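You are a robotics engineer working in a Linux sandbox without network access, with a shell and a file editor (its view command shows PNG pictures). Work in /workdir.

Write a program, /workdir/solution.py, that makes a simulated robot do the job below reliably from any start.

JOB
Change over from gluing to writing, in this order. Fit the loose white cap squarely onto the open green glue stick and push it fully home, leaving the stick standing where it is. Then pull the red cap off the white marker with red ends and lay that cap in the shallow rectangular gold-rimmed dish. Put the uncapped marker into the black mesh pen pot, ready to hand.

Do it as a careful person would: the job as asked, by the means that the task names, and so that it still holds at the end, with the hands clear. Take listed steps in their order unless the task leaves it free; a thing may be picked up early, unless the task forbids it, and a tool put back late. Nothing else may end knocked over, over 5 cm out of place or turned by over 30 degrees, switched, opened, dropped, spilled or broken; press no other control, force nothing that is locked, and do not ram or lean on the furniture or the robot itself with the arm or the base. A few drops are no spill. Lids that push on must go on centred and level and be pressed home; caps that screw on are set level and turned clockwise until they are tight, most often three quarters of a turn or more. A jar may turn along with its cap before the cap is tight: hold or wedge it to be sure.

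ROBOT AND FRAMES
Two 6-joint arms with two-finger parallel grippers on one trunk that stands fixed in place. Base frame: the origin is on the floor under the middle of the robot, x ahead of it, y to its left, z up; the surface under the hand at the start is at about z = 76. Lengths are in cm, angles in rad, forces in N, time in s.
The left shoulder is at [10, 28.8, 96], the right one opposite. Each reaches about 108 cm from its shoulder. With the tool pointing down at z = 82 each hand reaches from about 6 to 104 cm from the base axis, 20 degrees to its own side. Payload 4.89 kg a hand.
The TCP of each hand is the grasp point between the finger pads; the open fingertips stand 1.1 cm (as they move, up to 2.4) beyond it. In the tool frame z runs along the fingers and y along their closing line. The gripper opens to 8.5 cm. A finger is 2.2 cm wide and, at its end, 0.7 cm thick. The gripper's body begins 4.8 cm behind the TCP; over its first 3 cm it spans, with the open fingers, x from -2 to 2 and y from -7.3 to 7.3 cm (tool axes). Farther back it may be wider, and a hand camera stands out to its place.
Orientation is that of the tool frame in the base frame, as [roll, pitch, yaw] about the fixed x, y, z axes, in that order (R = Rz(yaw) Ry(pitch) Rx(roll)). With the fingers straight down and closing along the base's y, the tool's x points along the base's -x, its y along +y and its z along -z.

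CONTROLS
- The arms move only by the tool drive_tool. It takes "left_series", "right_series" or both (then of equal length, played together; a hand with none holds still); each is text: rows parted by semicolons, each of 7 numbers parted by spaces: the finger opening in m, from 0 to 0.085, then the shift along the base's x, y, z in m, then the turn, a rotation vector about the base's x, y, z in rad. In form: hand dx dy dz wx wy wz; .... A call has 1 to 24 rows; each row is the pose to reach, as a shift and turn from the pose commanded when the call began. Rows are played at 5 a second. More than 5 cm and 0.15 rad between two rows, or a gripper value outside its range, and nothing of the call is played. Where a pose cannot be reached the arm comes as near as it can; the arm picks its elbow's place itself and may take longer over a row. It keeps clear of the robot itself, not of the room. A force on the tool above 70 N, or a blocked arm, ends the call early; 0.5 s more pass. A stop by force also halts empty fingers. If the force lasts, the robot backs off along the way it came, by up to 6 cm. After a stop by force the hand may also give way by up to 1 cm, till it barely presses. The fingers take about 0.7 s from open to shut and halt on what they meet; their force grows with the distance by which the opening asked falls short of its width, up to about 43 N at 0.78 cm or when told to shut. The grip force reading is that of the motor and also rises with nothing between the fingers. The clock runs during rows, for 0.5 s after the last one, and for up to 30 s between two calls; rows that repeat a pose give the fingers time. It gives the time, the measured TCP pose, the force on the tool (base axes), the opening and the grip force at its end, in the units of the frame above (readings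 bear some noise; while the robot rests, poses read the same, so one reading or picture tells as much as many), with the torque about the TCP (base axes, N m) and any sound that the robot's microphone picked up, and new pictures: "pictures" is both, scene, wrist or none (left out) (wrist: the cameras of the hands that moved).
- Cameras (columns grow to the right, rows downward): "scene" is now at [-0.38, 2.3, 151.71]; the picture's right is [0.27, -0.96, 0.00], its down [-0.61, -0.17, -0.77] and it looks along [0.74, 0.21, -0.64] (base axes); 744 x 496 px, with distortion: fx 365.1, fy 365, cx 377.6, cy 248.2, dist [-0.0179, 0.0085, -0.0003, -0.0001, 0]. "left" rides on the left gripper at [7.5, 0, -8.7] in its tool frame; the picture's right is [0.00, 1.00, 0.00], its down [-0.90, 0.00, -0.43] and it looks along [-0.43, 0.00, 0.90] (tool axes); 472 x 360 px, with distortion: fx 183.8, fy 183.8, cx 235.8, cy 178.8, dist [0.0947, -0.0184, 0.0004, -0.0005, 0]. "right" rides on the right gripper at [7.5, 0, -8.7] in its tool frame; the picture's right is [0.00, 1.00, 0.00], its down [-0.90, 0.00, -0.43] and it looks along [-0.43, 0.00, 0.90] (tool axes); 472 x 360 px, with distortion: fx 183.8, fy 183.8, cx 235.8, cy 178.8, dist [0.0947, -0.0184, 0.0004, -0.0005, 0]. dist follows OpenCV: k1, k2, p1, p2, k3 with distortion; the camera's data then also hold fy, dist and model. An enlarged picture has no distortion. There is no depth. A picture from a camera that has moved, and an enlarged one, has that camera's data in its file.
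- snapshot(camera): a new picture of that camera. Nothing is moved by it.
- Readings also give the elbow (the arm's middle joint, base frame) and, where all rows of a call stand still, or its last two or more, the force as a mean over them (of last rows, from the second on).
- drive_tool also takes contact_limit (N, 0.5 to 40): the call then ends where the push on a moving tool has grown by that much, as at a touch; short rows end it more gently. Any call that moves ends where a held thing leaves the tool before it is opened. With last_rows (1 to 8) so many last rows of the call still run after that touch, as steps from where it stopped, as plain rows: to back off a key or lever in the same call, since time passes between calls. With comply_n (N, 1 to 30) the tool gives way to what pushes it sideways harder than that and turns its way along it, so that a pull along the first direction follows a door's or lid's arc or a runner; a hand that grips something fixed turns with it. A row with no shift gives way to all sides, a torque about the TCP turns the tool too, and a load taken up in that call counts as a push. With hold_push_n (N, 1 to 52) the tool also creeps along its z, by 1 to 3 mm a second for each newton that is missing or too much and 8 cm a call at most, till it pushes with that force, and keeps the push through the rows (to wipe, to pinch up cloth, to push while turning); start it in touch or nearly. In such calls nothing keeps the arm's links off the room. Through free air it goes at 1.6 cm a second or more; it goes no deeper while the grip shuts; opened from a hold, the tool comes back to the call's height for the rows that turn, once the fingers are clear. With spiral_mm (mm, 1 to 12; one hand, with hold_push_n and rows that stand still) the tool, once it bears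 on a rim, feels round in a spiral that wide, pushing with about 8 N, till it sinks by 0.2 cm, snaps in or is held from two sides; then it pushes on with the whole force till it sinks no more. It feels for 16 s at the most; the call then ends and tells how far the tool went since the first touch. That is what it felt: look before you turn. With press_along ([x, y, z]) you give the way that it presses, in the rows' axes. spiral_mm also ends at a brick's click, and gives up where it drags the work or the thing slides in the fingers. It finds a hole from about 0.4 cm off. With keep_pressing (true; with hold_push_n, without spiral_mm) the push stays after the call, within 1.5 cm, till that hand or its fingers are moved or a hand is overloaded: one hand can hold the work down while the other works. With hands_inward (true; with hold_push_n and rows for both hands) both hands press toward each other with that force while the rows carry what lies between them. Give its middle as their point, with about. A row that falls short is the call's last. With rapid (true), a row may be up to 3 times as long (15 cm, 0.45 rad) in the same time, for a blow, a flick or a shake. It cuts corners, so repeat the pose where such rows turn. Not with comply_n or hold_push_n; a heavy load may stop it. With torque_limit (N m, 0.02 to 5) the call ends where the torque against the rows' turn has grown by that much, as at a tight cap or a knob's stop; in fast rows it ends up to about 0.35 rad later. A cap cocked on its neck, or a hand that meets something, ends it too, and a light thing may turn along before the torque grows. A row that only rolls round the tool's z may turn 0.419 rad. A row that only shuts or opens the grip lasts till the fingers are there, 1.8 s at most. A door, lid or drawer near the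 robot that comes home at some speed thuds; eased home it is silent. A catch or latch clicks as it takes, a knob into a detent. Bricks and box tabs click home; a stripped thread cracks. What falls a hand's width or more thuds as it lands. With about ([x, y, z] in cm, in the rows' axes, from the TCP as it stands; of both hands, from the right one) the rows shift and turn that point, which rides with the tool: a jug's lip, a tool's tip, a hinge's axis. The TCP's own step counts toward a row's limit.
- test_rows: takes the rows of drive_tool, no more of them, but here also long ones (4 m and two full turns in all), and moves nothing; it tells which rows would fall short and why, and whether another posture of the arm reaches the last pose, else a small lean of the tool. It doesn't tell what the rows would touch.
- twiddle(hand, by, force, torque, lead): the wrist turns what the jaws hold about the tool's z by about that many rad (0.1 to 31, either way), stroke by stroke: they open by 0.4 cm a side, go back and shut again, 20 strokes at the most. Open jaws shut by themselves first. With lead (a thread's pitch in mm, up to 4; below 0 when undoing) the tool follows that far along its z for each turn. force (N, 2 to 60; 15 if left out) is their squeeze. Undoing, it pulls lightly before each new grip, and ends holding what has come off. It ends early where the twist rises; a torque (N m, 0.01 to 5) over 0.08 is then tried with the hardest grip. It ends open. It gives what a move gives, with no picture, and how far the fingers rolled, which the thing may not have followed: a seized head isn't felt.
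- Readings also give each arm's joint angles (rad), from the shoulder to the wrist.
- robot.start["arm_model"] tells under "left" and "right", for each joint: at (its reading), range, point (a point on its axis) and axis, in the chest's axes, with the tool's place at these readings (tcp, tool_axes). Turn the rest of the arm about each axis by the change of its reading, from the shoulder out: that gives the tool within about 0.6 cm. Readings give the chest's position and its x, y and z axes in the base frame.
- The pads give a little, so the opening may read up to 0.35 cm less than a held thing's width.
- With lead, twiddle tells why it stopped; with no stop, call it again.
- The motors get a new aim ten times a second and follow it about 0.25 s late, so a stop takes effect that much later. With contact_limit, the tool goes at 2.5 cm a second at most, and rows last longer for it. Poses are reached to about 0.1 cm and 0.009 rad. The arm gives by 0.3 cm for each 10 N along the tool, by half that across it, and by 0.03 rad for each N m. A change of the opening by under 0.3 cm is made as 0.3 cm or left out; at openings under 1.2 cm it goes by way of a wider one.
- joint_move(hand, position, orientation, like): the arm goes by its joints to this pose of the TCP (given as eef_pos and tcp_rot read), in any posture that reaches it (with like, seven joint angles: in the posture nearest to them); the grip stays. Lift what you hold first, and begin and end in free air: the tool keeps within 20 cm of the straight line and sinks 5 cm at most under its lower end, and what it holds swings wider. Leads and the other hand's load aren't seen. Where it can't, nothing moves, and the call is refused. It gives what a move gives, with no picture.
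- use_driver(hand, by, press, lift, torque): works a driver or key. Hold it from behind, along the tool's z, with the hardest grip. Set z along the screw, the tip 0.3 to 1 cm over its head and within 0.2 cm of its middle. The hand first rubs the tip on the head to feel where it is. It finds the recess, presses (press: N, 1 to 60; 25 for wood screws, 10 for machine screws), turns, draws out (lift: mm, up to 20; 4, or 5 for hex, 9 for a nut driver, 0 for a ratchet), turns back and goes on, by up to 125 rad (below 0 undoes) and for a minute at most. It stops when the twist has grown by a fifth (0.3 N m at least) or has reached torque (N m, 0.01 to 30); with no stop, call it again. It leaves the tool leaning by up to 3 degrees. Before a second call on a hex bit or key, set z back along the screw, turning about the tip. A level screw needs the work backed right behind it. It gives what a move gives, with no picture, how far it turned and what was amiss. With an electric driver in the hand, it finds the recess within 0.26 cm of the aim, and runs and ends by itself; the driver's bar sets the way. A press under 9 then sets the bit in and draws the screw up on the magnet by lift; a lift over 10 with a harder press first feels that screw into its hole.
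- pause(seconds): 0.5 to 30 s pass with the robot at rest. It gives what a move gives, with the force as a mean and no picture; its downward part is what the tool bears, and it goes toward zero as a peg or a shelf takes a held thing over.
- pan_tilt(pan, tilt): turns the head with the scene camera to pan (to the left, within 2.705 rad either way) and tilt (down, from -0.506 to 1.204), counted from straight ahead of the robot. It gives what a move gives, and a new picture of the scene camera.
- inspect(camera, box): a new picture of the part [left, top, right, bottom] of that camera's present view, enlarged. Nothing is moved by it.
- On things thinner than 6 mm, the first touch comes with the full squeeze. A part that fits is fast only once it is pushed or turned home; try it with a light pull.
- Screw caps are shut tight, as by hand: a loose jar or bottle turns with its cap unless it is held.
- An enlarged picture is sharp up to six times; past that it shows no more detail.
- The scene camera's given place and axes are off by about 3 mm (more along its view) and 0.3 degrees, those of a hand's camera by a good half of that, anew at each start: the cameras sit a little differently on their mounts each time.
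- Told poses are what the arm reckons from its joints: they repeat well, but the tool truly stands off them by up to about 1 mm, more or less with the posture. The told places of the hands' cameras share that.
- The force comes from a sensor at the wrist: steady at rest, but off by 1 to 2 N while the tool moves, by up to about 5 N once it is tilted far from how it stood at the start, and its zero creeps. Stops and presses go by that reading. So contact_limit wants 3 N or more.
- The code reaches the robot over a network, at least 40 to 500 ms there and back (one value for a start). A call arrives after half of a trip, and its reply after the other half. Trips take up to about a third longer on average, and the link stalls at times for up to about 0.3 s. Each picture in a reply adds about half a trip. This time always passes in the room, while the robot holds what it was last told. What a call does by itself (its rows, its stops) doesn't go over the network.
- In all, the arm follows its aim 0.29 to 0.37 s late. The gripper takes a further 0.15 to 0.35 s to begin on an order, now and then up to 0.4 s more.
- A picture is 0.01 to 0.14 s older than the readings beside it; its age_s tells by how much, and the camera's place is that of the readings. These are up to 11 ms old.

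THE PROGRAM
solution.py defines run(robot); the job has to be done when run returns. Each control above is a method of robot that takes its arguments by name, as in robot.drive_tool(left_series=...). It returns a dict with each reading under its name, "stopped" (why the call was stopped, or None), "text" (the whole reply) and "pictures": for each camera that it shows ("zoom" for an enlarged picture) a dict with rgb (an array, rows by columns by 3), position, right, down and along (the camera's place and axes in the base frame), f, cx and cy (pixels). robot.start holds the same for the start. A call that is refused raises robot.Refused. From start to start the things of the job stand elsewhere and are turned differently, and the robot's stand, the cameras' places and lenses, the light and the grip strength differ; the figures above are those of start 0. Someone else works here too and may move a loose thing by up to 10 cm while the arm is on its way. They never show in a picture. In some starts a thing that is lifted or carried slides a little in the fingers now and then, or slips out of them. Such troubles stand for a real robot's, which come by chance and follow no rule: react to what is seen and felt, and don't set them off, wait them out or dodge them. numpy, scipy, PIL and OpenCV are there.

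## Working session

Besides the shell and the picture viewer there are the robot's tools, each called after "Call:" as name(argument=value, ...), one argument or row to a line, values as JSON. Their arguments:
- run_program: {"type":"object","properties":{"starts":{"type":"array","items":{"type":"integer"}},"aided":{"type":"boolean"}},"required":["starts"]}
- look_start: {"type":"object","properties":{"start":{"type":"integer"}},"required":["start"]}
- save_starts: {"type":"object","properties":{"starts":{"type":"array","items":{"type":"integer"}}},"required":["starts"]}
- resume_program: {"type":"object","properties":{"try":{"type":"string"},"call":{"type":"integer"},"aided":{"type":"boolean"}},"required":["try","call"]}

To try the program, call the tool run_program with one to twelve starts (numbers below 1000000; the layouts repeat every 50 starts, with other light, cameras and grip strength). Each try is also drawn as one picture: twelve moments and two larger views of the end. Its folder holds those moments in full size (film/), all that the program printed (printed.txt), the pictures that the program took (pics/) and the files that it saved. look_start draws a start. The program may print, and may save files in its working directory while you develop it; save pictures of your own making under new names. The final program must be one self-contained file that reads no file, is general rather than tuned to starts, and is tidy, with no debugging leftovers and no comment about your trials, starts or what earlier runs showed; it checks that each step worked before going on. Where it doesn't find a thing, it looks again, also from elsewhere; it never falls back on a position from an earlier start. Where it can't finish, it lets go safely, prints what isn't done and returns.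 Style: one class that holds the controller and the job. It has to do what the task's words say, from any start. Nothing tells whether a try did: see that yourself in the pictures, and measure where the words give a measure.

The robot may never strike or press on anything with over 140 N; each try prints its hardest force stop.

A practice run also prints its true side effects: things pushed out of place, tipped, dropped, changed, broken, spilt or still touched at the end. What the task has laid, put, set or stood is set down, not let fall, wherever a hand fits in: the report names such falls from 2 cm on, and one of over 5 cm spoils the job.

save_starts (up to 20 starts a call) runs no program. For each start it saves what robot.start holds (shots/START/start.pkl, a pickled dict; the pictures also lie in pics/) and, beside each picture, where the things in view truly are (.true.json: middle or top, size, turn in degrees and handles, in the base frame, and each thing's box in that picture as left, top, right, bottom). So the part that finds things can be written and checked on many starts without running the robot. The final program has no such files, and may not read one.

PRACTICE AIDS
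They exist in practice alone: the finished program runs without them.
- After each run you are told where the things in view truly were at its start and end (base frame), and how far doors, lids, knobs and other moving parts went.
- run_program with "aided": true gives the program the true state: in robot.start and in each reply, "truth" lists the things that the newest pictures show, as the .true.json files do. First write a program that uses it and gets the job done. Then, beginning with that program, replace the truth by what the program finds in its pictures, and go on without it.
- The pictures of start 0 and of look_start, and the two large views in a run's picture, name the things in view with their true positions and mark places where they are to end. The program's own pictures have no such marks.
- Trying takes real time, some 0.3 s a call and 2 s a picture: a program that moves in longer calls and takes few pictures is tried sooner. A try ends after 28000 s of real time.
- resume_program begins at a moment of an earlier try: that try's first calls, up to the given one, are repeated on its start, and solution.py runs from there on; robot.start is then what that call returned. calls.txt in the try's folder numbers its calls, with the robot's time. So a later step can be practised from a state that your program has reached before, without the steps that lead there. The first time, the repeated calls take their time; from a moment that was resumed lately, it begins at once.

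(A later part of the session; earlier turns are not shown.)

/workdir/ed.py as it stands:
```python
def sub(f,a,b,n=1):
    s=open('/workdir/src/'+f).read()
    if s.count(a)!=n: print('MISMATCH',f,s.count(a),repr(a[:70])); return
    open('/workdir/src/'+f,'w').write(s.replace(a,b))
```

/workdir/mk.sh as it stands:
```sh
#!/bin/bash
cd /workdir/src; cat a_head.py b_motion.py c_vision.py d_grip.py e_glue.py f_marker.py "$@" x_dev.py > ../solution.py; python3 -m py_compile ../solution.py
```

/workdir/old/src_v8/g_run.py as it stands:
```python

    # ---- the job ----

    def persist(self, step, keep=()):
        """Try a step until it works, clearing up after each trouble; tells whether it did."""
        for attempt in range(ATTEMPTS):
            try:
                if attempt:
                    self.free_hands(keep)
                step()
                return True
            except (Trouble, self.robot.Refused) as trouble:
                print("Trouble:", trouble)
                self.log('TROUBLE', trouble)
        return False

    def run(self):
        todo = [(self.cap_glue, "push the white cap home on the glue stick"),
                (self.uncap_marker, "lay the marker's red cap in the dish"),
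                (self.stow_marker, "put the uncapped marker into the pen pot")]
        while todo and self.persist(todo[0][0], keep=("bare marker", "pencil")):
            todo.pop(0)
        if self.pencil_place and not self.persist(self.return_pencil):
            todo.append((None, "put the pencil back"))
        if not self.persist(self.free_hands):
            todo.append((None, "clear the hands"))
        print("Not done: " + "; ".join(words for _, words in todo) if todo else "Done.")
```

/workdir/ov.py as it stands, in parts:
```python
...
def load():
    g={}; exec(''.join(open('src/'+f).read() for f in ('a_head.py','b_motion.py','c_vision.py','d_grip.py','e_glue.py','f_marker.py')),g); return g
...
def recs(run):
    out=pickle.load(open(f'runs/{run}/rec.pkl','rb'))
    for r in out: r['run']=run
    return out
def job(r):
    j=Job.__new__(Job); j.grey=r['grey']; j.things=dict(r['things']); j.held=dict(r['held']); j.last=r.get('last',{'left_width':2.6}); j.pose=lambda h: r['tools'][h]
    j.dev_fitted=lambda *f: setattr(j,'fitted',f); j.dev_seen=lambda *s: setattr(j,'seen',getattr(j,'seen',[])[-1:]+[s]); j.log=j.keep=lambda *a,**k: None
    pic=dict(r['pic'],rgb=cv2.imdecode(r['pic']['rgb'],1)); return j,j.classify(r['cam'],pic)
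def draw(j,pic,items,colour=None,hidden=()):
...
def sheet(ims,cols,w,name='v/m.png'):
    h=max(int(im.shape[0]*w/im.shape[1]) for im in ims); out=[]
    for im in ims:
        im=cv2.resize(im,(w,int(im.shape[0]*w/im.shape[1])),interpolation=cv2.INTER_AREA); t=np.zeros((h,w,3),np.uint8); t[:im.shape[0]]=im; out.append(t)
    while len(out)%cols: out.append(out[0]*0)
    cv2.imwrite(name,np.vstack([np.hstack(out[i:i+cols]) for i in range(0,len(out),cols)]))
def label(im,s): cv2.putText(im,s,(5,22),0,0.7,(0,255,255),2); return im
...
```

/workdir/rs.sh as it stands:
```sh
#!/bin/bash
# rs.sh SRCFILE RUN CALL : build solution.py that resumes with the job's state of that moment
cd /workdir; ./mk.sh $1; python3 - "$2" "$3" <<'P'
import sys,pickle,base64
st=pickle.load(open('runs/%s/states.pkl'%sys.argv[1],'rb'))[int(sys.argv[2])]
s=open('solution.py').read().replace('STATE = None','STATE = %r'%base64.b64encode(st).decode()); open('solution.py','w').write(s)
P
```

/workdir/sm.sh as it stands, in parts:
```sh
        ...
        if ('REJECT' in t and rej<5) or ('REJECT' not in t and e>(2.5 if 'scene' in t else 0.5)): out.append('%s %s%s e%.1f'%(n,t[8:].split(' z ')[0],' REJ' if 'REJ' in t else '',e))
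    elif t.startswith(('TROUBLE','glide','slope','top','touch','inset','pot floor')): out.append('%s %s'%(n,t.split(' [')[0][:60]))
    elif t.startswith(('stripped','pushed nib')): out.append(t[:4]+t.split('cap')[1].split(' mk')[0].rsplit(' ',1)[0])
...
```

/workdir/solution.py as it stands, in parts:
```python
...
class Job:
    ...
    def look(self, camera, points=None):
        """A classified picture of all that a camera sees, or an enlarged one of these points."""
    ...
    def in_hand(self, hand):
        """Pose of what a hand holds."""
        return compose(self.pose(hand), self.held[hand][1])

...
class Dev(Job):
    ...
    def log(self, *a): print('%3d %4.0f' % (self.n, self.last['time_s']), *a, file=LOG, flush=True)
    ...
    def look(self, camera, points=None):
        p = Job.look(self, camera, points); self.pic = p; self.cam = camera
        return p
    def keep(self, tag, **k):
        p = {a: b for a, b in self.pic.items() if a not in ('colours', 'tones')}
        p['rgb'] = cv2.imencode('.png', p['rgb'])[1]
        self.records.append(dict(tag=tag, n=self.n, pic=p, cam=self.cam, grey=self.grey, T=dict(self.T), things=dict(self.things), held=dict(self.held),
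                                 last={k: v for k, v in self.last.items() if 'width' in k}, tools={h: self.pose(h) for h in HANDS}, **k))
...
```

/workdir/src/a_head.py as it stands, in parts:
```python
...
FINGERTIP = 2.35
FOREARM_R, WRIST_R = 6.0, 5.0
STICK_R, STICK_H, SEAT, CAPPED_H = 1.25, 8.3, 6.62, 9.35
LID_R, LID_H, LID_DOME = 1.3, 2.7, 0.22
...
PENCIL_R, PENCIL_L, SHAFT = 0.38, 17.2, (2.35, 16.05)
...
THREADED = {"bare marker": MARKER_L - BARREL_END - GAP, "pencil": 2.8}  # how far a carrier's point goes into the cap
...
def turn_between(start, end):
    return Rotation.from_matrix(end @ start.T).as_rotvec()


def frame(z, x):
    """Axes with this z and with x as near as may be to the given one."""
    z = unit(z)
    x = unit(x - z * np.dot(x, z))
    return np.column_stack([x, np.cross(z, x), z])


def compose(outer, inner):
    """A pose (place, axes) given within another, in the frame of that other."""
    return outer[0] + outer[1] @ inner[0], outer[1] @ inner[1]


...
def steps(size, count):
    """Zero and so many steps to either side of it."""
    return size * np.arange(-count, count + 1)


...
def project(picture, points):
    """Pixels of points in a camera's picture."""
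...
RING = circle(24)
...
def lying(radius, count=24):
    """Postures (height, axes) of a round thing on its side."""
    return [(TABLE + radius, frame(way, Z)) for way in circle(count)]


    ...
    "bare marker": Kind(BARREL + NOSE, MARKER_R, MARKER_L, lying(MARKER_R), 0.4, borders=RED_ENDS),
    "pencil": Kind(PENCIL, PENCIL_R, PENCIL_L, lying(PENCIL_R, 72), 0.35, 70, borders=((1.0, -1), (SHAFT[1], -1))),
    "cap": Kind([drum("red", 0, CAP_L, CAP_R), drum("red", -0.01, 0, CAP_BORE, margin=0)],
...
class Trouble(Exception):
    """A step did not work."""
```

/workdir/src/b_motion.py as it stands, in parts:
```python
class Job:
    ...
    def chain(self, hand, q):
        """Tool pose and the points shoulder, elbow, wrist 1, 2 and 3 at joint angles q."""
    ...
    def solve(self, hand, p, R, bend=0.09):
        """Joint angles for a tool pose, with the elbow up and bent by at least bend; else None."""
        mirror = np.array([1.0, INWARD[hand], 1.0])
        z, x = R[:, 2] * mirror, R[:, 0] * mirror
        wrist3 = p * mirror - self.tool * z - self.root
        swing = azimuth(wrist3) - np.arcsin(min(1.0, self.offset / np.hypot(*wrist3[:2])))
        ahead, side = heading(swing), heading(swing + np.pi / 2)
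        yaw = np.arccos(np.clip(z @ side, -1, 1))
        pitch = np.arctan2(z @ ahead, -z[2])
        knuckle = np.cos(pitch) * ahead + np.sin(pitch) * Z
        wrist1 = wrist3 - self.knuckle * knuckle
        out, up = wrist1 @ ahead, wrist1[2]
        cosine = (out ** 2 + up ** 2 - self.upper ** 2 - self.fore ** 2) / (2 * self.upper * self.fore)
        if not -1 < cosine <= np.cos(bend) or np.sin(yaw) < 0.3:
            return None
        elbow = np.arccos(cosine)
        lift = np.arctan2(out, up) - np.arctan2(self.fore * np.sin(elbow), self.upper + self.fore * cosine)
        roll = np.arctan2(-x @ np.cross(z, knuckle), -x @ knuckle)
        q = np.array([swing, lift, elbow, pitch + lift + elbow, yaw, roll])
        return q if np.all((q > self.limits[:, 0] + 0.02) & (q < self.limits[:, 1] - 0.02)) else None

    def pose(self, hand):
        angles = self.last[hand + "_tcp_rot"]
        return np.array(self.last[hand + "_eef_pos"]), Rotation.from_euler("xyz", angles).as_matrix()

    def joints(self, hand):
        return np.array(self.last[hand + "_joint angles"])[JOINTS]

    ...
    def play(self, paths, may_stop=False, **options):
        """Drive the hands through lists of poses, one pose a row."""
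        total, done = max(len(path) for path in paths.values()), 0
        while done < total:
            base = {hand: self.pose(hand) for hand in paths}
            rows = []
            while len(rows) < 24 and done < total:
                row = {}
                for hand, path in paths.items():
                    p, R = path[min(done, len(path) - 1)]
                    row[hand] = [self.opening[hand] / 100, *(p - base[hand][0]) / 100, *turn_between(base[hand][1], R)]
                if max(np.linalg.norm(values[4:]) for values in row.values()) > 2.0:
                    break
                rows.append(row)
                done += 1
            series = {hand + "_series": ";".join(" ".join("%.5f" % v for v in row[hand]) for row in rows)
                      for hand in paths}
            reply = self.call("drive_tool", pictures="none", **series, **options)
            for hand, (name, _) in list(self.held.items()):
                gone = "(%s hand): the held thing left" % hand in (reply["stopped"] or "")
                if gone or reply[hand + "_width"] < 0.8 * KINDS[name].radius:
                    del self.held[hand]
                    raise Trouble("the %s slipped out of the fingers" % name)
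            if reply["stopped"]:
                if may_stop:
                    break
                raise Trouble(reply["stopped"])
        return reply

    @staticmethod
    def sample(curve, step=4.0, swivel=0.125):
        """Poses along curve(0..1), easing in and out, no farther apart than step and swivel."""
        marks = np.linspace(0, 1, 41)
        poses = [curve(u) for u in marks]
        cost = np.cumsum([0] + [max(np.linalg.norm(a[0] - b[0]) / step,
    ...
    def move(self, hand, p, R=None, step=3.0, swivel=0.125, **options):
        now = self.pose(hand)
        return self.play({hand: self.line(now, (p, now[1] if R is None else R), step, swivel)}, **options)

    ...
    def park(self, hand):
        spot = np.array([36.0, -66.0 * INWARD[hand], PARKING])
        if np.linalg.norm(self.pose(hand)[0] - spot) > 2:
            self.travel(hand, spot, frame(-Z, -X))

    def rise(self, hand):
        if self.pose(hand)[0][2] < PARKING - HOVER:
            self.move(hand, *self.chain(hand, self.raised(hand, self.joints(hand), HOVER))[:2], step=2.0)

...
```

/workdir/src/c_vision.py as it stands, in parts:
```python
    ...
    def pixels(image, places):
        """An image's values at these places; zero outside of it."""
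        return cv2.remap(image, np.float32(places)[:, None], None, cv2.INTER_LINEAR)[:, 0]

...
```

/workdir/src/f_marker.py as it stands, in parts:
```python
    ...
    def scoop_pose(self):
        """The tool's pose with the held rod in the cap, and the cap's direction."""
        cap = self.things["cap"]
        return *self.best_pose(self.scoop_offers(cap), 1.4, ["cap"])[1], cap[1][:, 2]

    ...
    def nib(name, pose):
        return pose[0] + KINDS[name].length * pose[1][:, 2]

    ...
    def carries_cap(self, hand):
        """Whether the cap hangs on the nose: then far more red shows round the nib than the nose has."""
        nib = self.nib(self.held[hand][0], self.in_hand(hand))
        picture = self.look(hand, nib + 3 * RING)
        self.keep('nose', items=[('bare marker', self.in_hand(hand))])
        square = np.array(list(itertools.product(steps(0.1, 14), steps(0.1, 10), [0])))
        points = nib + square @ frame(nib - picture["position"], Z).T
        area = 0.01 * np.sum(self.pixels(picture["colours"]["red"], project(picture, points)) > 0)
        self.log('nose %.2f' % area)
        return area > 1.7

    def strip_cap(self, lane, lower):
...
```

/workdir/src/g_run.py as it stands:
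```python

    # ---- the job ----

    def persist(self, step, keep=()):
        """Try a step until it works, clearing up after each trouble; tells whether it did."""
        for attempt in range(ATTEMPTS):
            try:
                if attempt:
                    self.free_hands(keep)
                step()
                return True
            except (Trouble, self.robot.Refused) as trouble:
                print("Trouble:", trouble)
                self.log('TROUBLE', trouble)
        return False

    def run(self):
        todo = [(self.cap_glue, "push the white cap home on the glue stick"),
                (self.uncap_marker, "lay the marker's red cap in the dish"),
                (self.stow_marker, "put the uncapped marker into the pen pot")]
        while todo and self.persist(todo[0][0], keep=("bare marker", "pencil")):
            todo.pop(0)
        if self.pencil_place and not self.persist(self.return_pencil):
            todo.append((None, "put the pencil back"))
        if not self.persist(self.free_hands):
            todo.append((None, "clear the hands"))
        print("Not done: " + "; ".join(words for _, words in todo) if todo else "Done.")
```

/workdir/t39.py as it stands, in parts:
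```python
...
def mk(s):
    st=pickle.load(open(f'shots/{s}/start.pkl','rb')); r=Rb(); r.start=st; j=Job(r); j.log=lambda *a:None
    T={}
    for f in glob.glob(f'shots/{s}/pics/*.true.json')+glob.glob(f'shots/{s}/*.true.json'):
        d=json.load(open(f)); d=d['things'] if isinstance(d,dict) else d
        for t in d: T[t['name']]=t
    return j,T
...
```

View /workdir/v/m.png

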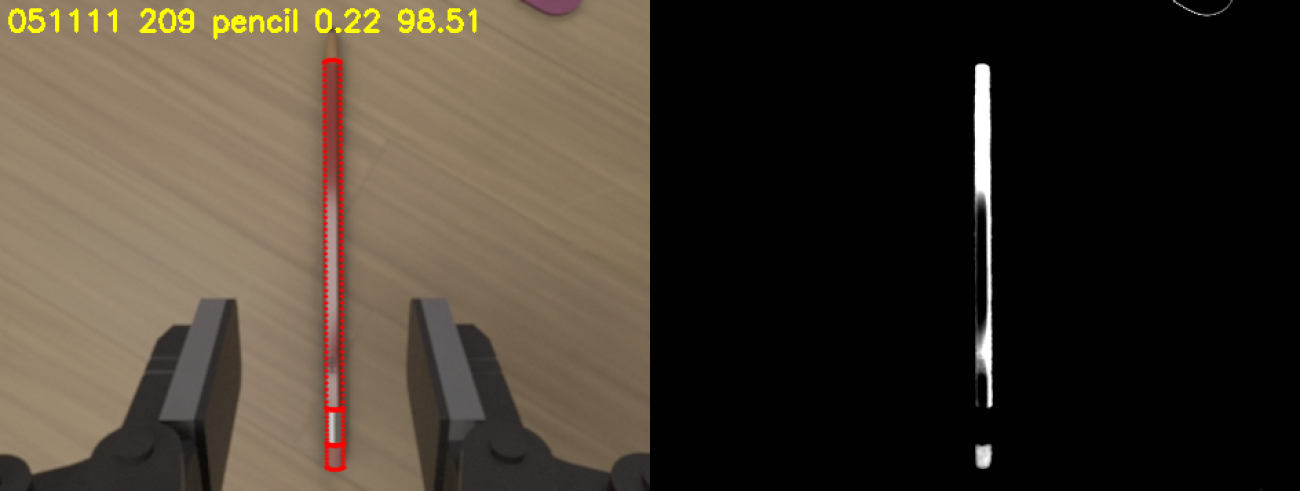

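```bash
cd /workdir && python3 - <<'P'
from ov import *
ims=[]
for r in recs('051_start176'):
    if r['tag']=='nose':
        j,pic=job(r); ims.append(label(draw(j,pic,[],'red'),'%d'%r['n']))
sheet(ims,2,700)
P
grep -hE "measure pencil" runs/04[4-9]*/log.txt runs/05*/log.txt | python3 -c "
import sys,re
rows=[]
for l in sys.stdin:
    m=re.search(r'pencil (\w+) q (\S+) s (\S+) z \[.*?\] ?(REJECT)? ?(\[(.*?)\]|notruth)',l)
    if not m: continue
    e=max(abs(float(x)) for x in m.group(6).split()) if m.group(6) else -1
    rows.append((m.group(1),float(m.group(2)),float(m.group(3)),e,m.group(4)))
import collections
print('wrong with truth', sorted({(r[1],r[2],round(r[3],1),r[0]) for r in rows if r[3]>1.5 and r[1]>-0.1},reverse=True)[:30])
print('scene notruth low', sorted({(r[1],r[2]) for r in rows if r[3]<0 and -0.2<r[1]<0.6},reverse=True)[:40])
print('right but low', sorted({(r[1],r[2]) for r in rows if 0<=r[3]<0.6 and (r[1]<0.35 or r[2]<70)},reverse=True)[:60])
"
```

```text
wrong with truth [(0.18, 8.0, 3.0, 'right'), (0.0, 0.0, 28.4, 'right'), (0.0, 0.0, 28.3, 'right'), (0.0, 0.0, 26.7, 'right'), (0.0, 0.0, 25.9, 'right'), (0.0, 0.0, 25.8, 'right'), (0.0, 0.0, 25.5, 'right'), (0.0, 0.0, 24.9, 'right'), (0.0, 0.0, 24.1, 'right'), (0.0, 0.0, 7.2, 'right'), (0.0, 0.0, 1.6, 'right')]
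scene notruth low [(0.56, -4.0), (0.55, 119.0), (0.54, -4.0), (0.54, -5.0), (0.54, -6.0), (0.53, -5.0), (0.53, -6.0), (0.53, -9.0), (0.52, -9.0), (0.5, -9.0), (0.5, -11.0), (0.49, -3.0), (0.49, -9.0), (0.48, -4.0), (0.48, -8.0), (0.47, 126.0), (0.47, -11.0), (0.46, -1.0), (0.46, -3.0), (0.46, -7.0), (0.46, -10.0), (0.45, 2.0), (0.45, -1.0), (0.45, -3.0), (0.44, -1.0), (0.43, -11.0), (0.42, -4.0), (0.42, -11.0), (0.41, 50.0), (0.41, -7.0), (0.41, -8.0), (0.41, -9.0), (0.41, -14.0), (0.39, -13.0), (0.38, 51.0), (0.38, -4.0), (0.37, 2.0), (0.35, 111.0), (0.35, -16.0), (0.34, 46.0)]
right but low [(0.71, 58.0), (0.71, 57.0), (0.7, 58.0), (0.67, 57.0), (0.34, 142.0), (0.3, 87.0), (0.29, 71.0), (0.27, 70.0), (0.26, 97.0), (0.26, 74.0), (0.26, 73.0), (0.25, 97.0), (0.25, 86.0), (0.25, 73.0), (0.25, 67.0), (0.24, 97.0), (0.24, 95.0), (0.24, 92.0), (0.24, 74.0), (0.24, 70.0), (0.23, 97.0), (0.23, 96.0), (0.23, 89.0), (0.23, 88.0), (0.23, 73.0), (0.23, 69.0), (0.23, 67.0), (0.23, 63.0), (0.23, 62.0), (0.22, 99.0), (0.22, 97.0), (0.22, 90.0), (0.22, 89.0), (0.22, 88.0), (0.22, 70.0), (0.22, 63.0), (0.22, 62.0), (0.21, 94.0), (0.21, 89.0), (0.21, 63.0), (0.21, 62.0), (0.2, 98.0), (0.2, 97.0), (0.2, 95.0), (0.2, 90.0), (0.2, 89.0), (0.2, 88.0), (0.2, 74.0), (0.2, 72.0), (0.2, 63.0), (0.19, 95.0), (0.19, 89.0), (0.19, 88.0), (0.19, 87.0), (0.19, 74.0), (0.19, 73.0), (0.19, 72.0), (0.19, 62.0), (0.18, 96.0), (0.18, 95.0)]
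```

View /workdir/v/m.png

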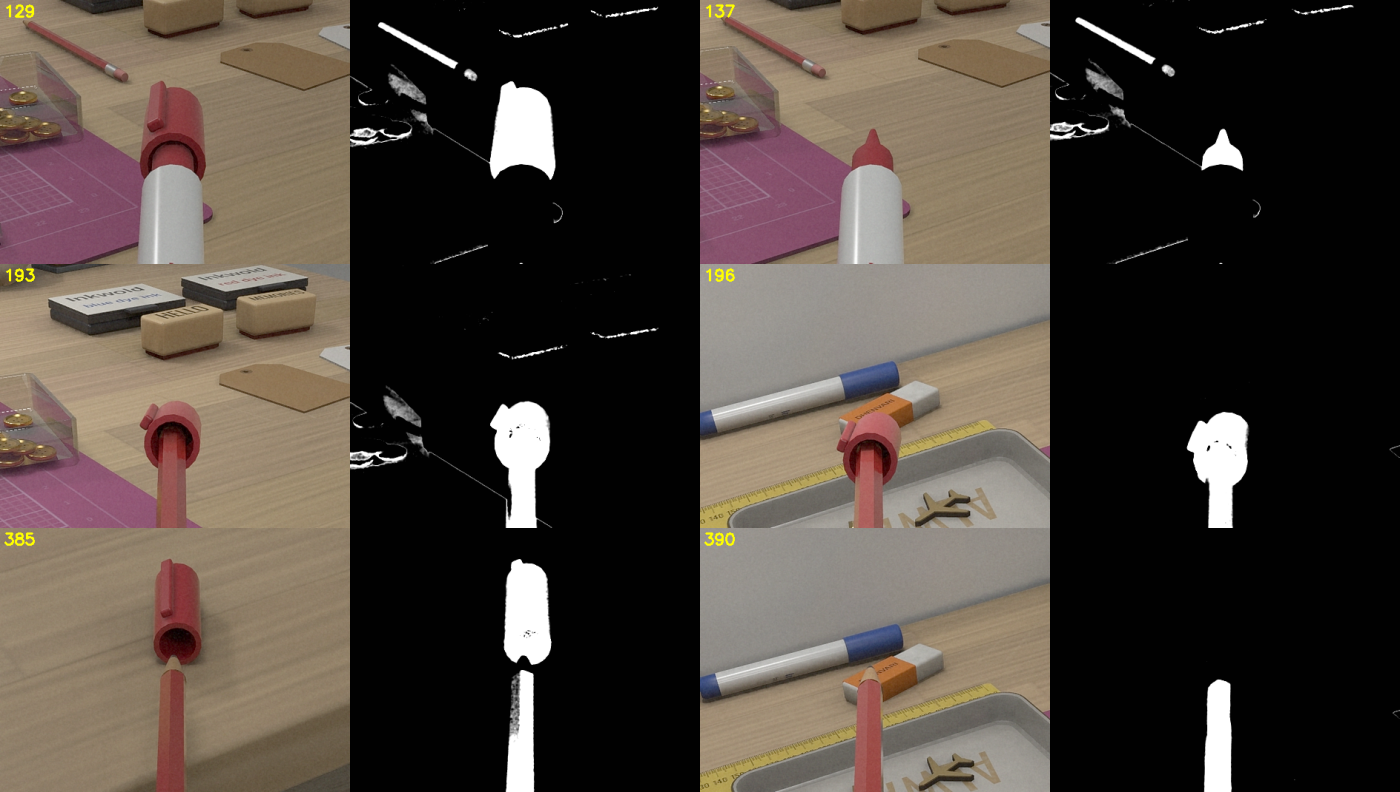

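```bash
cd /workdir && ls runs/051_start176; grep -nE "^ ?(37[2-9]|38[0-9])" runs/051_start176/calls.txt | cut -c1-330; python3 - <<'P'
from ov import *
from scipy.spatial.transform import Rotation
for r in recs('051_start176'):
    if 370<r['n']<392: print(r['n'],r['tag'],r['tools']['left'][0],r['tools']['left'][1][:,2], r['things'].get('cap',[0])[0])
P
```

```text
calls.txt
film
film.png
log.txt
pics
printed.txt
rec.pkl
solution.py
states.pkl
372:372 689.7 s drive_tool
373:373 694.8 s drive_tool
374:374 698.7 s drive_tool
375:375 702.5 s drive_tool
376:376 704.6 s drive_tool
377:377 704.7 s inspect
378:378 707.2 s drive_tool
379:379 707.3 s inspect
380:380 708.6 s drive_tool
381:381 708.7 s inspect
382:382 709.8 s drive_tool
383:383 709.9 s inspect
384:384 711.0 s drive_tool
385:385 711.1 s inspect
386:386 717.0 s drive_tool
387:387 721.7 s drive_tool
388:388 726.4 s drive_tool
389:389 728.8 s drive_tool
377 hold [37.86 -4.66 92.29] [ 0.74 -0.42 -0.52] [ 56.41 -15.1   76.8 ]
379 measure [37.97 -4.66 82.21] [ 0.74 -0.42 -0.52] [ 56.08 -15.43  76.8 ]
381 thread [38.05 -4.76 82.21] [ 0.74 -0.42 -0.52] [ 56.08 -15.43  76.8 ]
383 thread [38.04 -4.77 82.12] [ 0.74 -0.42 -0.52] [ 56.08 -15.43  76.8 ]
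385 nose [38.04 -4.77 82.12] [ 0.74 -0.42 -0.52] [ 56.08 -15.43  76.8 ]
390 nose [104.34  11.36  88.38] [ 0.9  -0.26 -0.34] 0
```

```bash
cd /workdir && cat > src/t_ex.py <<'P'

    def run(self):
        hand = "left"
        print(np.round(self.joints(hand), 2), self.limits.T)
        p, R, ahead = self.scoop_pose()
        print(p, self.pose(hand)[0], np.round(self.solve(hand, p, R), 2))
        print(self.move(hand, p - 4 * ahead + 0.5 * Z, R, step=0.7)["text"][:900])
        print(self.robot.test_rows(left_series="0 0.01 0 0 0 0 0; 0 0.02 0 0 0 0 0")["text"][:900])
P
./rs.sh t_ex.py 051_start176 379
```

```text
(no output)
```

Call:
resume_program(
  try="051_start176",
  call=379,
  aided=true,
)

```text
start 176: the program ran to its end; ended at 709 s after 2 calls; force stops 0; side effects: pencil was pushed out of place; pencil is still touched; picture: runs/052_start176/film.png
truly, at the start (base frame, cm): glue stick middle [66.0, 9.7, 80.1], turned -79.0 degrees; red marker middle [70.1, 9.1, 76.8], turned 0.0 degrees; gold-rimmed dish middle [130.2, 1.9, 77.1], turned 91.0 degrees; pen pot middle [58.8, -25.2, 80.9], turned 169.0 degrees
truly, at the end (base frame, cm): glue stick middle [66.1, 9.7, 80.1], turned -79.0 degrees; red marker middle [60.0, 24.5, 76.7], turned -152.0 degrees; gold-rimmed dish middle [130.2, 1.9, 77.1], turned 91.0 degrees; pen pot middle [57.2, -30.2, 80.9], turned 168.0 degrees; pencil middle [46.4, -9.5, 80.0], turned -30.0 degrees; red marker cap middle [57.9, -16.1, 76.9], turned 61.0 degrees; glue stick cap middle [66.1, 9.7, 84.0], turned -106.0 degrees
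truly, parts that move: swing-out ruler turns from 0 (shut) to 90 (open) degrees: 0 at the start, 0 to 0 on the way, 0 at the end; trimmer rail turns from 0 (shut) to 100 (open) degrees: -0 at the start, -0 to -0 on the way, -0 at the end; tape runner cover turns from 0 (shut) to 105 (open) degrees: -0 at the start, -0 to -0 on the way, -0 at the end; width stop slides from 0 (shut) to 90 (open) mm: 0 at the start, 0 to 0 on the way, 0 at the end; blue ink pad lid turns from 0 (shut) to 150 (open) degrees: -0 at the start, -0 to -0 on the way, -0 at the end
[ 0.86  0.8   2.32  4.13  1.86 -2.96] [[-2.97 -1.66  0.03 -1.15 -2.97 -3.05]
 [ 2.97  1.95  2.86  4.76  2.97  3.05]]
[42.82 -7.96 80.29] [37.97 -4.64 82.22] [ 0.82  0.87  2.17  4.04  1.83 -2.98]
time_s: 708.4
left_eef_pos: [38.07, -4.76, 82.21]
left_tcp_rot: [-3.141, -1.026, -0.517]
left_wrist_force: [-1.2, 0.6, 0.8]
left_ft_torque: [0.02, 0.04, 0.02]
left_width: 0.76
left_grasp_force: 22.6
left_joint angles: [0.853, 0.803, 0.0, 2.318, 4.122, 1.859, -2.962]
left_elbow: [25.61, 18.5, 125.51]
left hand out of reach, approached as far as the arm can: row 2 (row 2: the arm would meet the robot's body; short by 0.6 cm and 0.0 rad)
right_eef_pos: [36.11, -66.01, 111.99]
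right_tcp_rot: [3.14, -0.005, -3.14]
right_wrist_force: [-0.3, -0.2, 0.2]
right_ft_torque: [0.04, -0.05, 0.02]
right_width: 3.4
right_grasp_force: 0.1
right_joint angles: [-1.026, -0.311, 0.0, 1.887, 1.573, 1.574, -1.03]
right_elbow: [-0.12, -30.5, 136.5]
left joints allow a turn about the tool's z of: [0.0, -5.934]
chest position: [0.0, -0.01, 96.0]
chest axes: [[1.0, 0.0, 0.0], [0.0, 1.0, 0.0], [0.0, 0.0, 1.0]]
head 
every row is in reach
```

```bash
cd /workdir && cat > src/t_ex.py <<'P'

    def run(self):
        import re
        for hand in ("right",):
            p0, R0 = self.pose(hand); q0 = self.joints(hand)
            for lift, elbow, tilt in [(0.8, 2.3, 1.0), (0.8, 1.5, 1.0), (0.8, 1.5, 0.0), (0.4, 1.8, 0.0), (0.0, 2.0, 0.0), (1.1, 0.8, 0.5), (0.4, 2.3, 1.0), (0.2, 2.4, 0.6)]:
                for h in (hand, "left"):
                    pass
                a = np.array([0.0, lift, elbow, lift + elbow + tilt, 1.57, 0.0])
                qs = list(np.linspace(q0, a, 9)[1:]) + [a + np.array([s, 0, 0, 0, 0, 0]) for s in np.arange(0.3, 1.85, 0.1)]
                rows = ";".join(" ".join("%.5f" % v for v in [0.03, *(p - p0) / 100, *turn_between(R0, R)]) for p, R, _ in (self.chain(hand, q) for q in qs))
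                try: t = self.robot.test_rows(**{hand + "_series": rows})["text"]
                except Exception as e: t = str(e)
                print(lift, elbow, tilt, np.round(self.chain(hand, a)[0]), t[:230])
P
python3 - <<'P'
s=open('/workdir/src/t_ex.py').read().replace("        import re\n","        self.rise('left'); self.park('left')\n")
open('/workdir/src/t_ex.py','w').write(s)
P
./rs.sh t_ex.py 051_start176 379; python3 - <<'P'
import pickle,glob
from ov import *
from t39 import mk
P
sed -n 1,20p t39.py
```

```text
import glob,json,sys,time
from ov import *
class Rb: pass
def mk(s):
    st=pickle.load(open(f'shots/{s}/start.pkl','rb')); r=Rb(); r.start=st; j=Job(r); j.log=lambda *a:None
    T={}
    for f in glob.glob(f'shots/{s}/pics/*.true.json')+glob.glob(f'shots/{s}/*.true.json'):
        d=json.load(open(f)); d=d['things'] if isinstance(d,dict) else d
        for t in d: T[t['name']]=t
    return j,T
if __name__=='__main__':
  for s in sorted(map(int,__import__('os').listdir('shots'))):
    j,T=mk(s); d=T.get('gold-rimmed dish')
    if d is None: print(s,'no dish'); continue
    yaw=np.radians((d['yaw']+45)%90-45)
    j.things={'dish':(np.array([*d['centre'][:2],DISH_RIM]),turn(yaw*Z))}
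    out=[]
    for hand in HANDS:
        centre, axes = j.things["dish"]
        entry = centre + axes[:, :2] @ (np.sign([-axes[0, 0], -INWARD[hand] * axes[1, 1]]) * (DISH_HALF - [0, 2.2]))
```

Call:
resume_program(
  try="051_start176",
  call=379,
)

```text
start 176: the program ran to its end; ended at 718 s after 11 calls; force stops 0; side effects: pencil tipped; pencil was pushed out of place; pencil is still touched; picture: runs/053_start176/film.png
truly, at the start (base frame, cm): glue stick middle [66.0, 9.7, 80.1], turned -79.0 degrees; red marker middle [70.1, 9.1, 76.8], turned 0.0 degrees; gold-rimmed dish middle [130.2, 1.9, 77.1], turned 91.0 degrees; pen pot middle [58.8, -25.2, 80.9], turned 169.0 degrees
truly, at the end (base frame, cm): glue stick middle [66.1, 9.7, 80.1], turned -79.0 degrees; red marker middle [60.0, 24.5, 76.7], turned -152.0 degrees; gold-rimmed dish middle [130.2, 1.9, 77.1], turned 91.0 degrees; pen pot middle [57.2, -30.2, 80.9], turned 168.0 degrees; pencil middle [33.2, 66.1, 102.6], turned 179.0 degrees
0.8 2.3 1.0 [ 64. -29.  82.] right hand would fall short: row 17, 18, 19, 20, 21, 22, 23, 24 (row 17: the arm would meet the robot's body; short by 4.8 cm and 0.087 rad; no clear posture reaches the last pose from here; it does with the tool turned by [-0.157
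0.8 1.5 1.0 [ 91. -29.  95.] right hand would fall short: row 17, 18, 19, 20, 21, 22, 23, 24 (row 17: the arm would meet the other arm; short by 2.3 cm and 0.035 rad; no clear posture reaches the last pose from here; it does with the tool turned by [-0.035, 0
0.8 1.5 0.0 [ 76. -29.  75.] right hand would fall short: row 17, 18, 19, 20, 21, 22, 23, 24 (row 17: the arm would meet the other arm; short by 1.5 cm and 0.017 rad; no clear posture reaches the last pose from here; it does with the tool turned by [-0.052, 0
0.4 1.8 0.0 [ 64. -29.  88.] right hand would fall short: row 21, 22, 23, 24 (row 21: the arm would meet the robot's body; short by 1.4 cm and 0.017 rad; no clear posture reaches the last pose from here; it does with the tool turned by [-0.454, 0.279, 0.0] ra
0.0 2.0 0.0 [ 52. -29.  98.] right hand would fall short: row 21, 22, 23, 24 (row 21: the arm would meet the robot's body; short by 3.1 cm and 0.07 rad; no clear posture reaches the last pose from here; it does with the tool turned by [0.227, -0.14, 0.0] rad 
1.1 0.8 0.5 [101. -29.  86.] right hand would fall short: row 17, 18, 19, 20, 21, 22, 23, 24 (row 17: the arm would meet the other arm; short by 2.0 cm and 0.017 rad; no clear posture reaches the last pose from here)
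0.4 2.3 1.0 [ 65. -29.  95.] right hand would fall short: row 21, 22, 23, 24 (row 21: the arm would meet the robot's body; short by 4.3 cm and 0.07 rad; another posture of the arm reaches the last pose)
0.2 2.4 0.6 [ 57. -29.  90.] right hand would fall short: row 21, 22, 23, 24 (row 21: the arm would meet the robot's body; short by 3.6 cm and 0.07 rad; no clear posture reaches the last pose from here; it does with the tool turned by [0.052, -0.209, -0.14] r
```

```bash
cd /workdir && python3 - <<'P'
from ov import *
from t39 import mk
import glob
j,T=mk(0)
print(j.root,j.upper,j.fore,j.offset,j.knuckle,j.tool)
def show(q): 
    p,R,pts=j.chain('right',np.array(q)); print(np.round(q,2),'w1',pts[2].round(),'w2',pts[3].round(),'w3',pts[4].round(),'el',pts[1].round(), 'r3 %.1f r2 %.1f'%(np.hypot(*pts[4][:2]),np.hypot(*pts[3][:2])))
show([0.853, 0.803, 2.318, 4.122, 1.859, -2.962]); show([0.82,0.87,2.17,4.04,1.83,-2.98])
for (l,e,t),s in [((0.8,2.3,1.0),1.0),((0.8,2.3,1.0),1.05),((0.4,1.8,0),1.47),((0,2,0),1.42),((.4,2.3,1),1.42),((.2,2.4,.6),1.42)]: show([s,l,e,l+e+t,1.57,0])
mins=[]
for f in glob.glob('runs/04[1-2]*/rec.pkl')+glob.glob('runs/05[01]*/rec.pkl'):
    for r in pickle.load(open(f,'rb')):
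        for h,(p,R) in r['tools'].items():
            w=p-j.tool*R[:,2]; mins.append((round(float(np.hypot(*w[:2])),1),f[5:17],r['n']))
print(sorted(set(mins))[:25])
P
```

```text
[  6. -42.  96.] 42.50114544139674 39.20217397249566 13.395204067947295 10.001616090966344 24.2076041208811
[ 0.85  0.8   2.32  4.12  1.86 -2.96] w1 [ 26. -18.  86.] w2 [ 17. -10.  86.] w3 [20. -5. 95.] el [ 26. -19. 126.] r3 20.8 r2 19.1
[ 0.82  0.87  2.17  4.04  1.83 -2.98] w1 [ 30. -15.  84.] w2 [21. -6. 84.] w3 [25. -2. 93.] el [ 28. -18. 123.] r3 24.9 r2 22.0
[1.   0.8  2.3  4.1  1.57 0.  ] w1 [ 23. -15.  86.] w2 [12. -8. 86.] w3 [15. -3. 95.] el [ 22. -16. 126.] r3 15.3 r2 14.3
[1.05 0.8  2.3  4.1  1.57 0.  ] w1 [ 21. -14.  86.] w2 [10. -7. 86.] w3 [13. -3. 95.] el [ 21. -15. 126.] r3 13.3 r2 12.8
[1.47 0.4  1.8  2.2  1.57 0.  ] w1 [ 10.   6. 112.] w2 [ -2.   7. 112.] w3 [ -1.  17. 112.] el [  7. -25. 135.] r3 17.4 r2 7.8
[1.42 0.   2.   2.   1.57 0.  ] w1 [ 11.  -7. 122.] w2 [ -2.  -5. 122.] w3 [ -0.   5. 122.] el [  5. -42. 139.] r3 5.2 r2 5.1
[1.42 0.4  2.3  3.7  1.57 0.  ] w1 [ 10.  -9. 100.] w2 [ -2.  -7. 100.] w3 [ -1.  -2. 108.] el [  8. -26. 135.] r3 2.2 r2 7.4
[1.42 0.2  2.4  3.2  1.57 0.  ] w1 [ 10. -14. 104.] w2 [ -3. -12. 104.] w3 [ -2.  -3. 110.] el [  7. -34. 138.] r3 3.9 r2 12.0
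[(20.6, '051_start176', 377), (20.7, '051_start176', 379), (20.8, '051_start176', 381), (20.8, '051_start176', 383), (20.8, '051_start176', 385), (35.9, '051_start176', 575), (35.9, '051_start176', 577), (37.7, '051_start176', 187), (37.9, '051_start176', 185), (39.1, '051_start126', 139), (39.1, '051_start126', 141), (39.3, '051_start111', 148), (39.4, '051_start111', 150), (39.8, '050_start26/', 144), (39.8, '050_start26/', 145), (39.8, '051_start176', 189), (40.0, '050_start76/', 142), (40.0, '050_start76/', 143), (40.0, '050_start76/', 145), (40.0, '050_start76/', 146), (40.0, '050_start76/', 147), (40.0, '050_start76/', 148), (40.0, '050_start76/', 188), (40.0, '050_start76/', 189), (40.0, '050_start76/', 191)]
```

```bash
cd /workdir && cat > t55.py <<'P'
from ov import *
import glob
rows=[]
for f in sorted(glob.glob('runs/04[1-9]*/rec.pkl')+glob.glob('runs/05[01]*/rec.pkl')):
    try: rs=recs(f.split('/')[1])
    except Exception as e: print(f,e); continue
    for r in rs:
        if r['tag']!='nose': continue
        j,pic=job(r); hand=r['cam']; name=r['held'][hand][0]
        if name not in THREADED: continue
        pose=compose(r['tools'][hand],r['held'][hand][1]); nib=j.nib(name,pose); way=pose[1][:,2]
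        t=r['T'].get('red marker cap'); has=t is not None and np.linalg.norm(np.array(t['centre'])-nib)<2.2
        out=[]
        for back,h in ((0,10),(1.0,10),(1.0,13),(1.5,10)):
            c=nib-back*way
            sq=np.array(list(itertools.product(steps(0.1,h),steps(0.1,14),[0])))
            pts=c+sq@frame(c-pic['position'],pose[1][:,0]).T
            red=(j.pixels(pic['colours']['red'],project(pic,pts))>0).reshape(2*h+1,-1)
            w=np.sort(red.sum(1))[::-1]*0.1
            out+=[red.sum()*0.01,w[6]]
        sq=np.array(list(itertools.product(steps(0.1,14),steps(0.1,10),[0]))); pts=nib+sq@frame(nib-pic['position'],Z).T
        old=0.01*np.sum(j.pixels(pic['colours']['red'],project(pic,pts))>0)
        rows.append((name,has,f[5:17],r['n'],np.array([old]+out)))
for name in THREADED:
    for has in (True,False):
        a=[r for r in rows if r[0]==name and r[1]==has]; v=np.array([r[4] for r in a])
        print(name,has,len(a)); print('  min',v.min(0)); print('  max',v.max(0))
        k=np.argsort(v[:,4]); k=k[:3] if has else k[-3:]
        for i in k: print('     ',a[i][2:])
P
python3 t55.py
```

```text
bare marker True 27
  min [2.1  2.02 1.3  1.78 1.3  1.94 1.3  1.43 1.3 ]
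  max [3.16 3.01 1.8  2.77 1.7  2.92 1.7  2.39 1.7 ]
      ('041_start21/', 79, array([2.12, 2.02, 1.3 , 1.94, 1.3 , 1.94, 1.3 , 1.74, 1.3 ]))
      ('041_start19/', 80, array([2.28, 2.31, 1.4 , 1.97, 1.3 , 2.09, 1.3 , 1.69, 1.3 ]))
      ('041_start25/', 104, array([2.1 , 2.02, 1.4 , 2.01, 1.3 , 2.01, 1.3 , 1.7 , 1.3 ]))
bare marker False 31
  min [0.56 0.56 0.3  0.51 0.2  0.51 0.2  0.5  0.2 ]
  max [1.   0.84 0.5  0.85 0.6  0.87 0.6  0.83 0.6 ]
      ('051_start111', 97, array([0.75, 0.71, 0.3 , 0.74, 0.5 , 0.74, 0.5 , 0.71, 0.3 ]))
      ('042_start35/', 88, array([0.88, 0.83, 0.4 , 0.84, 0.5 , 0.87, 0.5 , 0.83, 0.4 ]))
      ('042_start28/', 86, array([1.  , 0.63, 0.4 , 0.85, 0.6 , 0.86, 0.6 , 0.82, 0.6 ]))
pencil True 18
  min [1.54 0.88 0.4  1.53 1.4  1.99 1.4  1.82 1.3 ]
  max [3.71 3.21 1.8  3.29 1.8  3.83 1.8  3.17 1.8 ]
      ('051_start111', 156, array([2.23, 2.2 , 1.4 , 2.16, 1.4 , 2.25, 1.4 , 1.96, 1.3 ]))
      ('051_start111', 159, array([2.7 , 2.4 , 1.5 , 2.61, 1.4 , 2.85, 1.4 , 2.53, 1.5 ]))
      ('048_start11/', 365, array([2.29, 1.64, 1.4 , 2.3 , 1.5 , 2.78, 1.6 , 2.61, 1.5 ]))
pencil False 36
  min [0. 0. 0. 0. 0. 0. 0. 0. 0.]
  max [2.34 1.63 1.2  1.31 0.9  1.85 1.2  1.35 0.9 ]
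      ('050_start61/', 203, array([1.03, 0.71, 0.7 , 1.05, 0.8 , 1.29, 0.8 , 1.12, 0.8 ]))
      ('051_start126', 157, array([1.15, 0.85, 0.7 , 1.13, 0.8 , 1.35, 0.8 , 1.26, 0.8 ]))
      ('050_start76/', 252, array([1.24, 0.87, 0.8 , 1.21, 0.9 , 1.47, 0.9 , 1.35, 0.9 ]))
```

```bash
cd /workdir && python3 - <<'P'
from ed import sub
sub('a_head.py','lying(PENCIL_R, 72), 0.35, 70','lying(PENCIL_R, 72), 0.12, 70')
sub('a_head.py','FOREARM_R, WRIST_R = 6.0, 5.0','FOREARM_R, WRIST_R = 6.0, 5.0\nTRUNK_R = 28.0  # a wrist keeps this far from the robot\'s axis')
sub('b_motion.py','''        if not -1 < cosine <= np.cos(bend) or np.sin(yaw) < 0.3:''','''        if not -1 < cosine <= np.cos(bend) or np.sin(yaw) < 0.3 or np.hypot(*(wrist3 + self.root)[:2]) < TRUNK_R:''')
sub('b_motion.py','''                raise Trouble(reply["stopped"])
        return reply
''','''                raise Trouble(reply["stopped"])
            for hand in paths:
                missing = np.linalg.norm(self.pose(hand)[0] - base[hand][0] - 100 * np.array(rows[-1][hand][1:4]))
                self.log('short %.2f' % missing, 'out of reach' in reply['text']) if missing > 0.3 and not may_stop else 0
                if missing > 1.5 and not may_stop:
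                    raise Trouble("the %s arm falls short" % hand)
        return reply
''')
sub('f_marker.py','''        """Whether the cap hangs on the nose: then far more red shows round the nib than the nose has."""
        nib = self.nib(self.held[hand][0], self.in_hand(hand))
        picture = self.look(hand, nib + 3 * RING)
        self.keep('nose', items=[('bare marker', self.in_hand(hand))])
        square = np.array(list(itertools.product(steps(0.1, 14), steps(0.1, 10), [0])))
        points = nib + square @ frame(nib - picture["position"], Z).T
        area = 0.01 * np.sum(self.pixels(picture["colours"]["red"], project(picture, points)) > 0)
        self.log('nose %.2f' % area)
        return area > 1.7
''','''        """Whether the cap hangs on the held rod: then the red near its point is wider than the rod itself."""
        rod = self.in_hand(hand)
        middle = self.nib(self.held[hand][0], rod) - rod[1][:, 2]
        picture = self.look(hand, middle + 3 * RING)
        self.keep('nose', items=[('bare marker', self.in_hand(hand))])
        up, across, _ = frame(middle - picture["position"], rod[1][:, 0]).T
        lines = [project(picture, middle + height * up + np.outer(steps(0.1, 14), across)) for height in steps(0.1, 10)]
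        widths = [0.1 * np.sum(self.pixels(picture["colours"]["red"], line) > 0) for line in lines]
        self.log('nose %.2f' % np.percentile(widths, 70))
        return np.percentile(widths, 70) > 1.1
''')
P
sed -i "s/'TROUBLE','glide'/'TROUBLE','short','glide'/" sm.sh; ./mk.sh g_run.py; grep -n "rod\[1\]\[:, 0\]\|def note_hold" -A0 solution.py
```

```text
632:    def note_hold(self, hand, name, pose):
--
1327:        up, across, _ = frame(middle - picture["position"], rod[1][:, 0]).T
```

```bash
cd /workdir && python3 - <<'P'
from ed import sub
sub('f_marker.py','''        rod = self.in_hand(hand)
        middle = self.nib(self.held[hand][0], rod) - rod[1][:, 2]
''','''        rod = self.in_hand(hand)
        middle = self.nib(self.held[hand][0], rod) - 1.0 * rod[1][:, 2]
''')
sub('f_marker.py','''        up, across, _ = frame(middle - picture["position"], rod[1][:, 0]).T
''','''        across, up, _ = frame(middle - picture["position"], self.pose(hand)[1][:, 1]).T
''')
P
./mk.sh g_run.py
```

```text
(no output)
```

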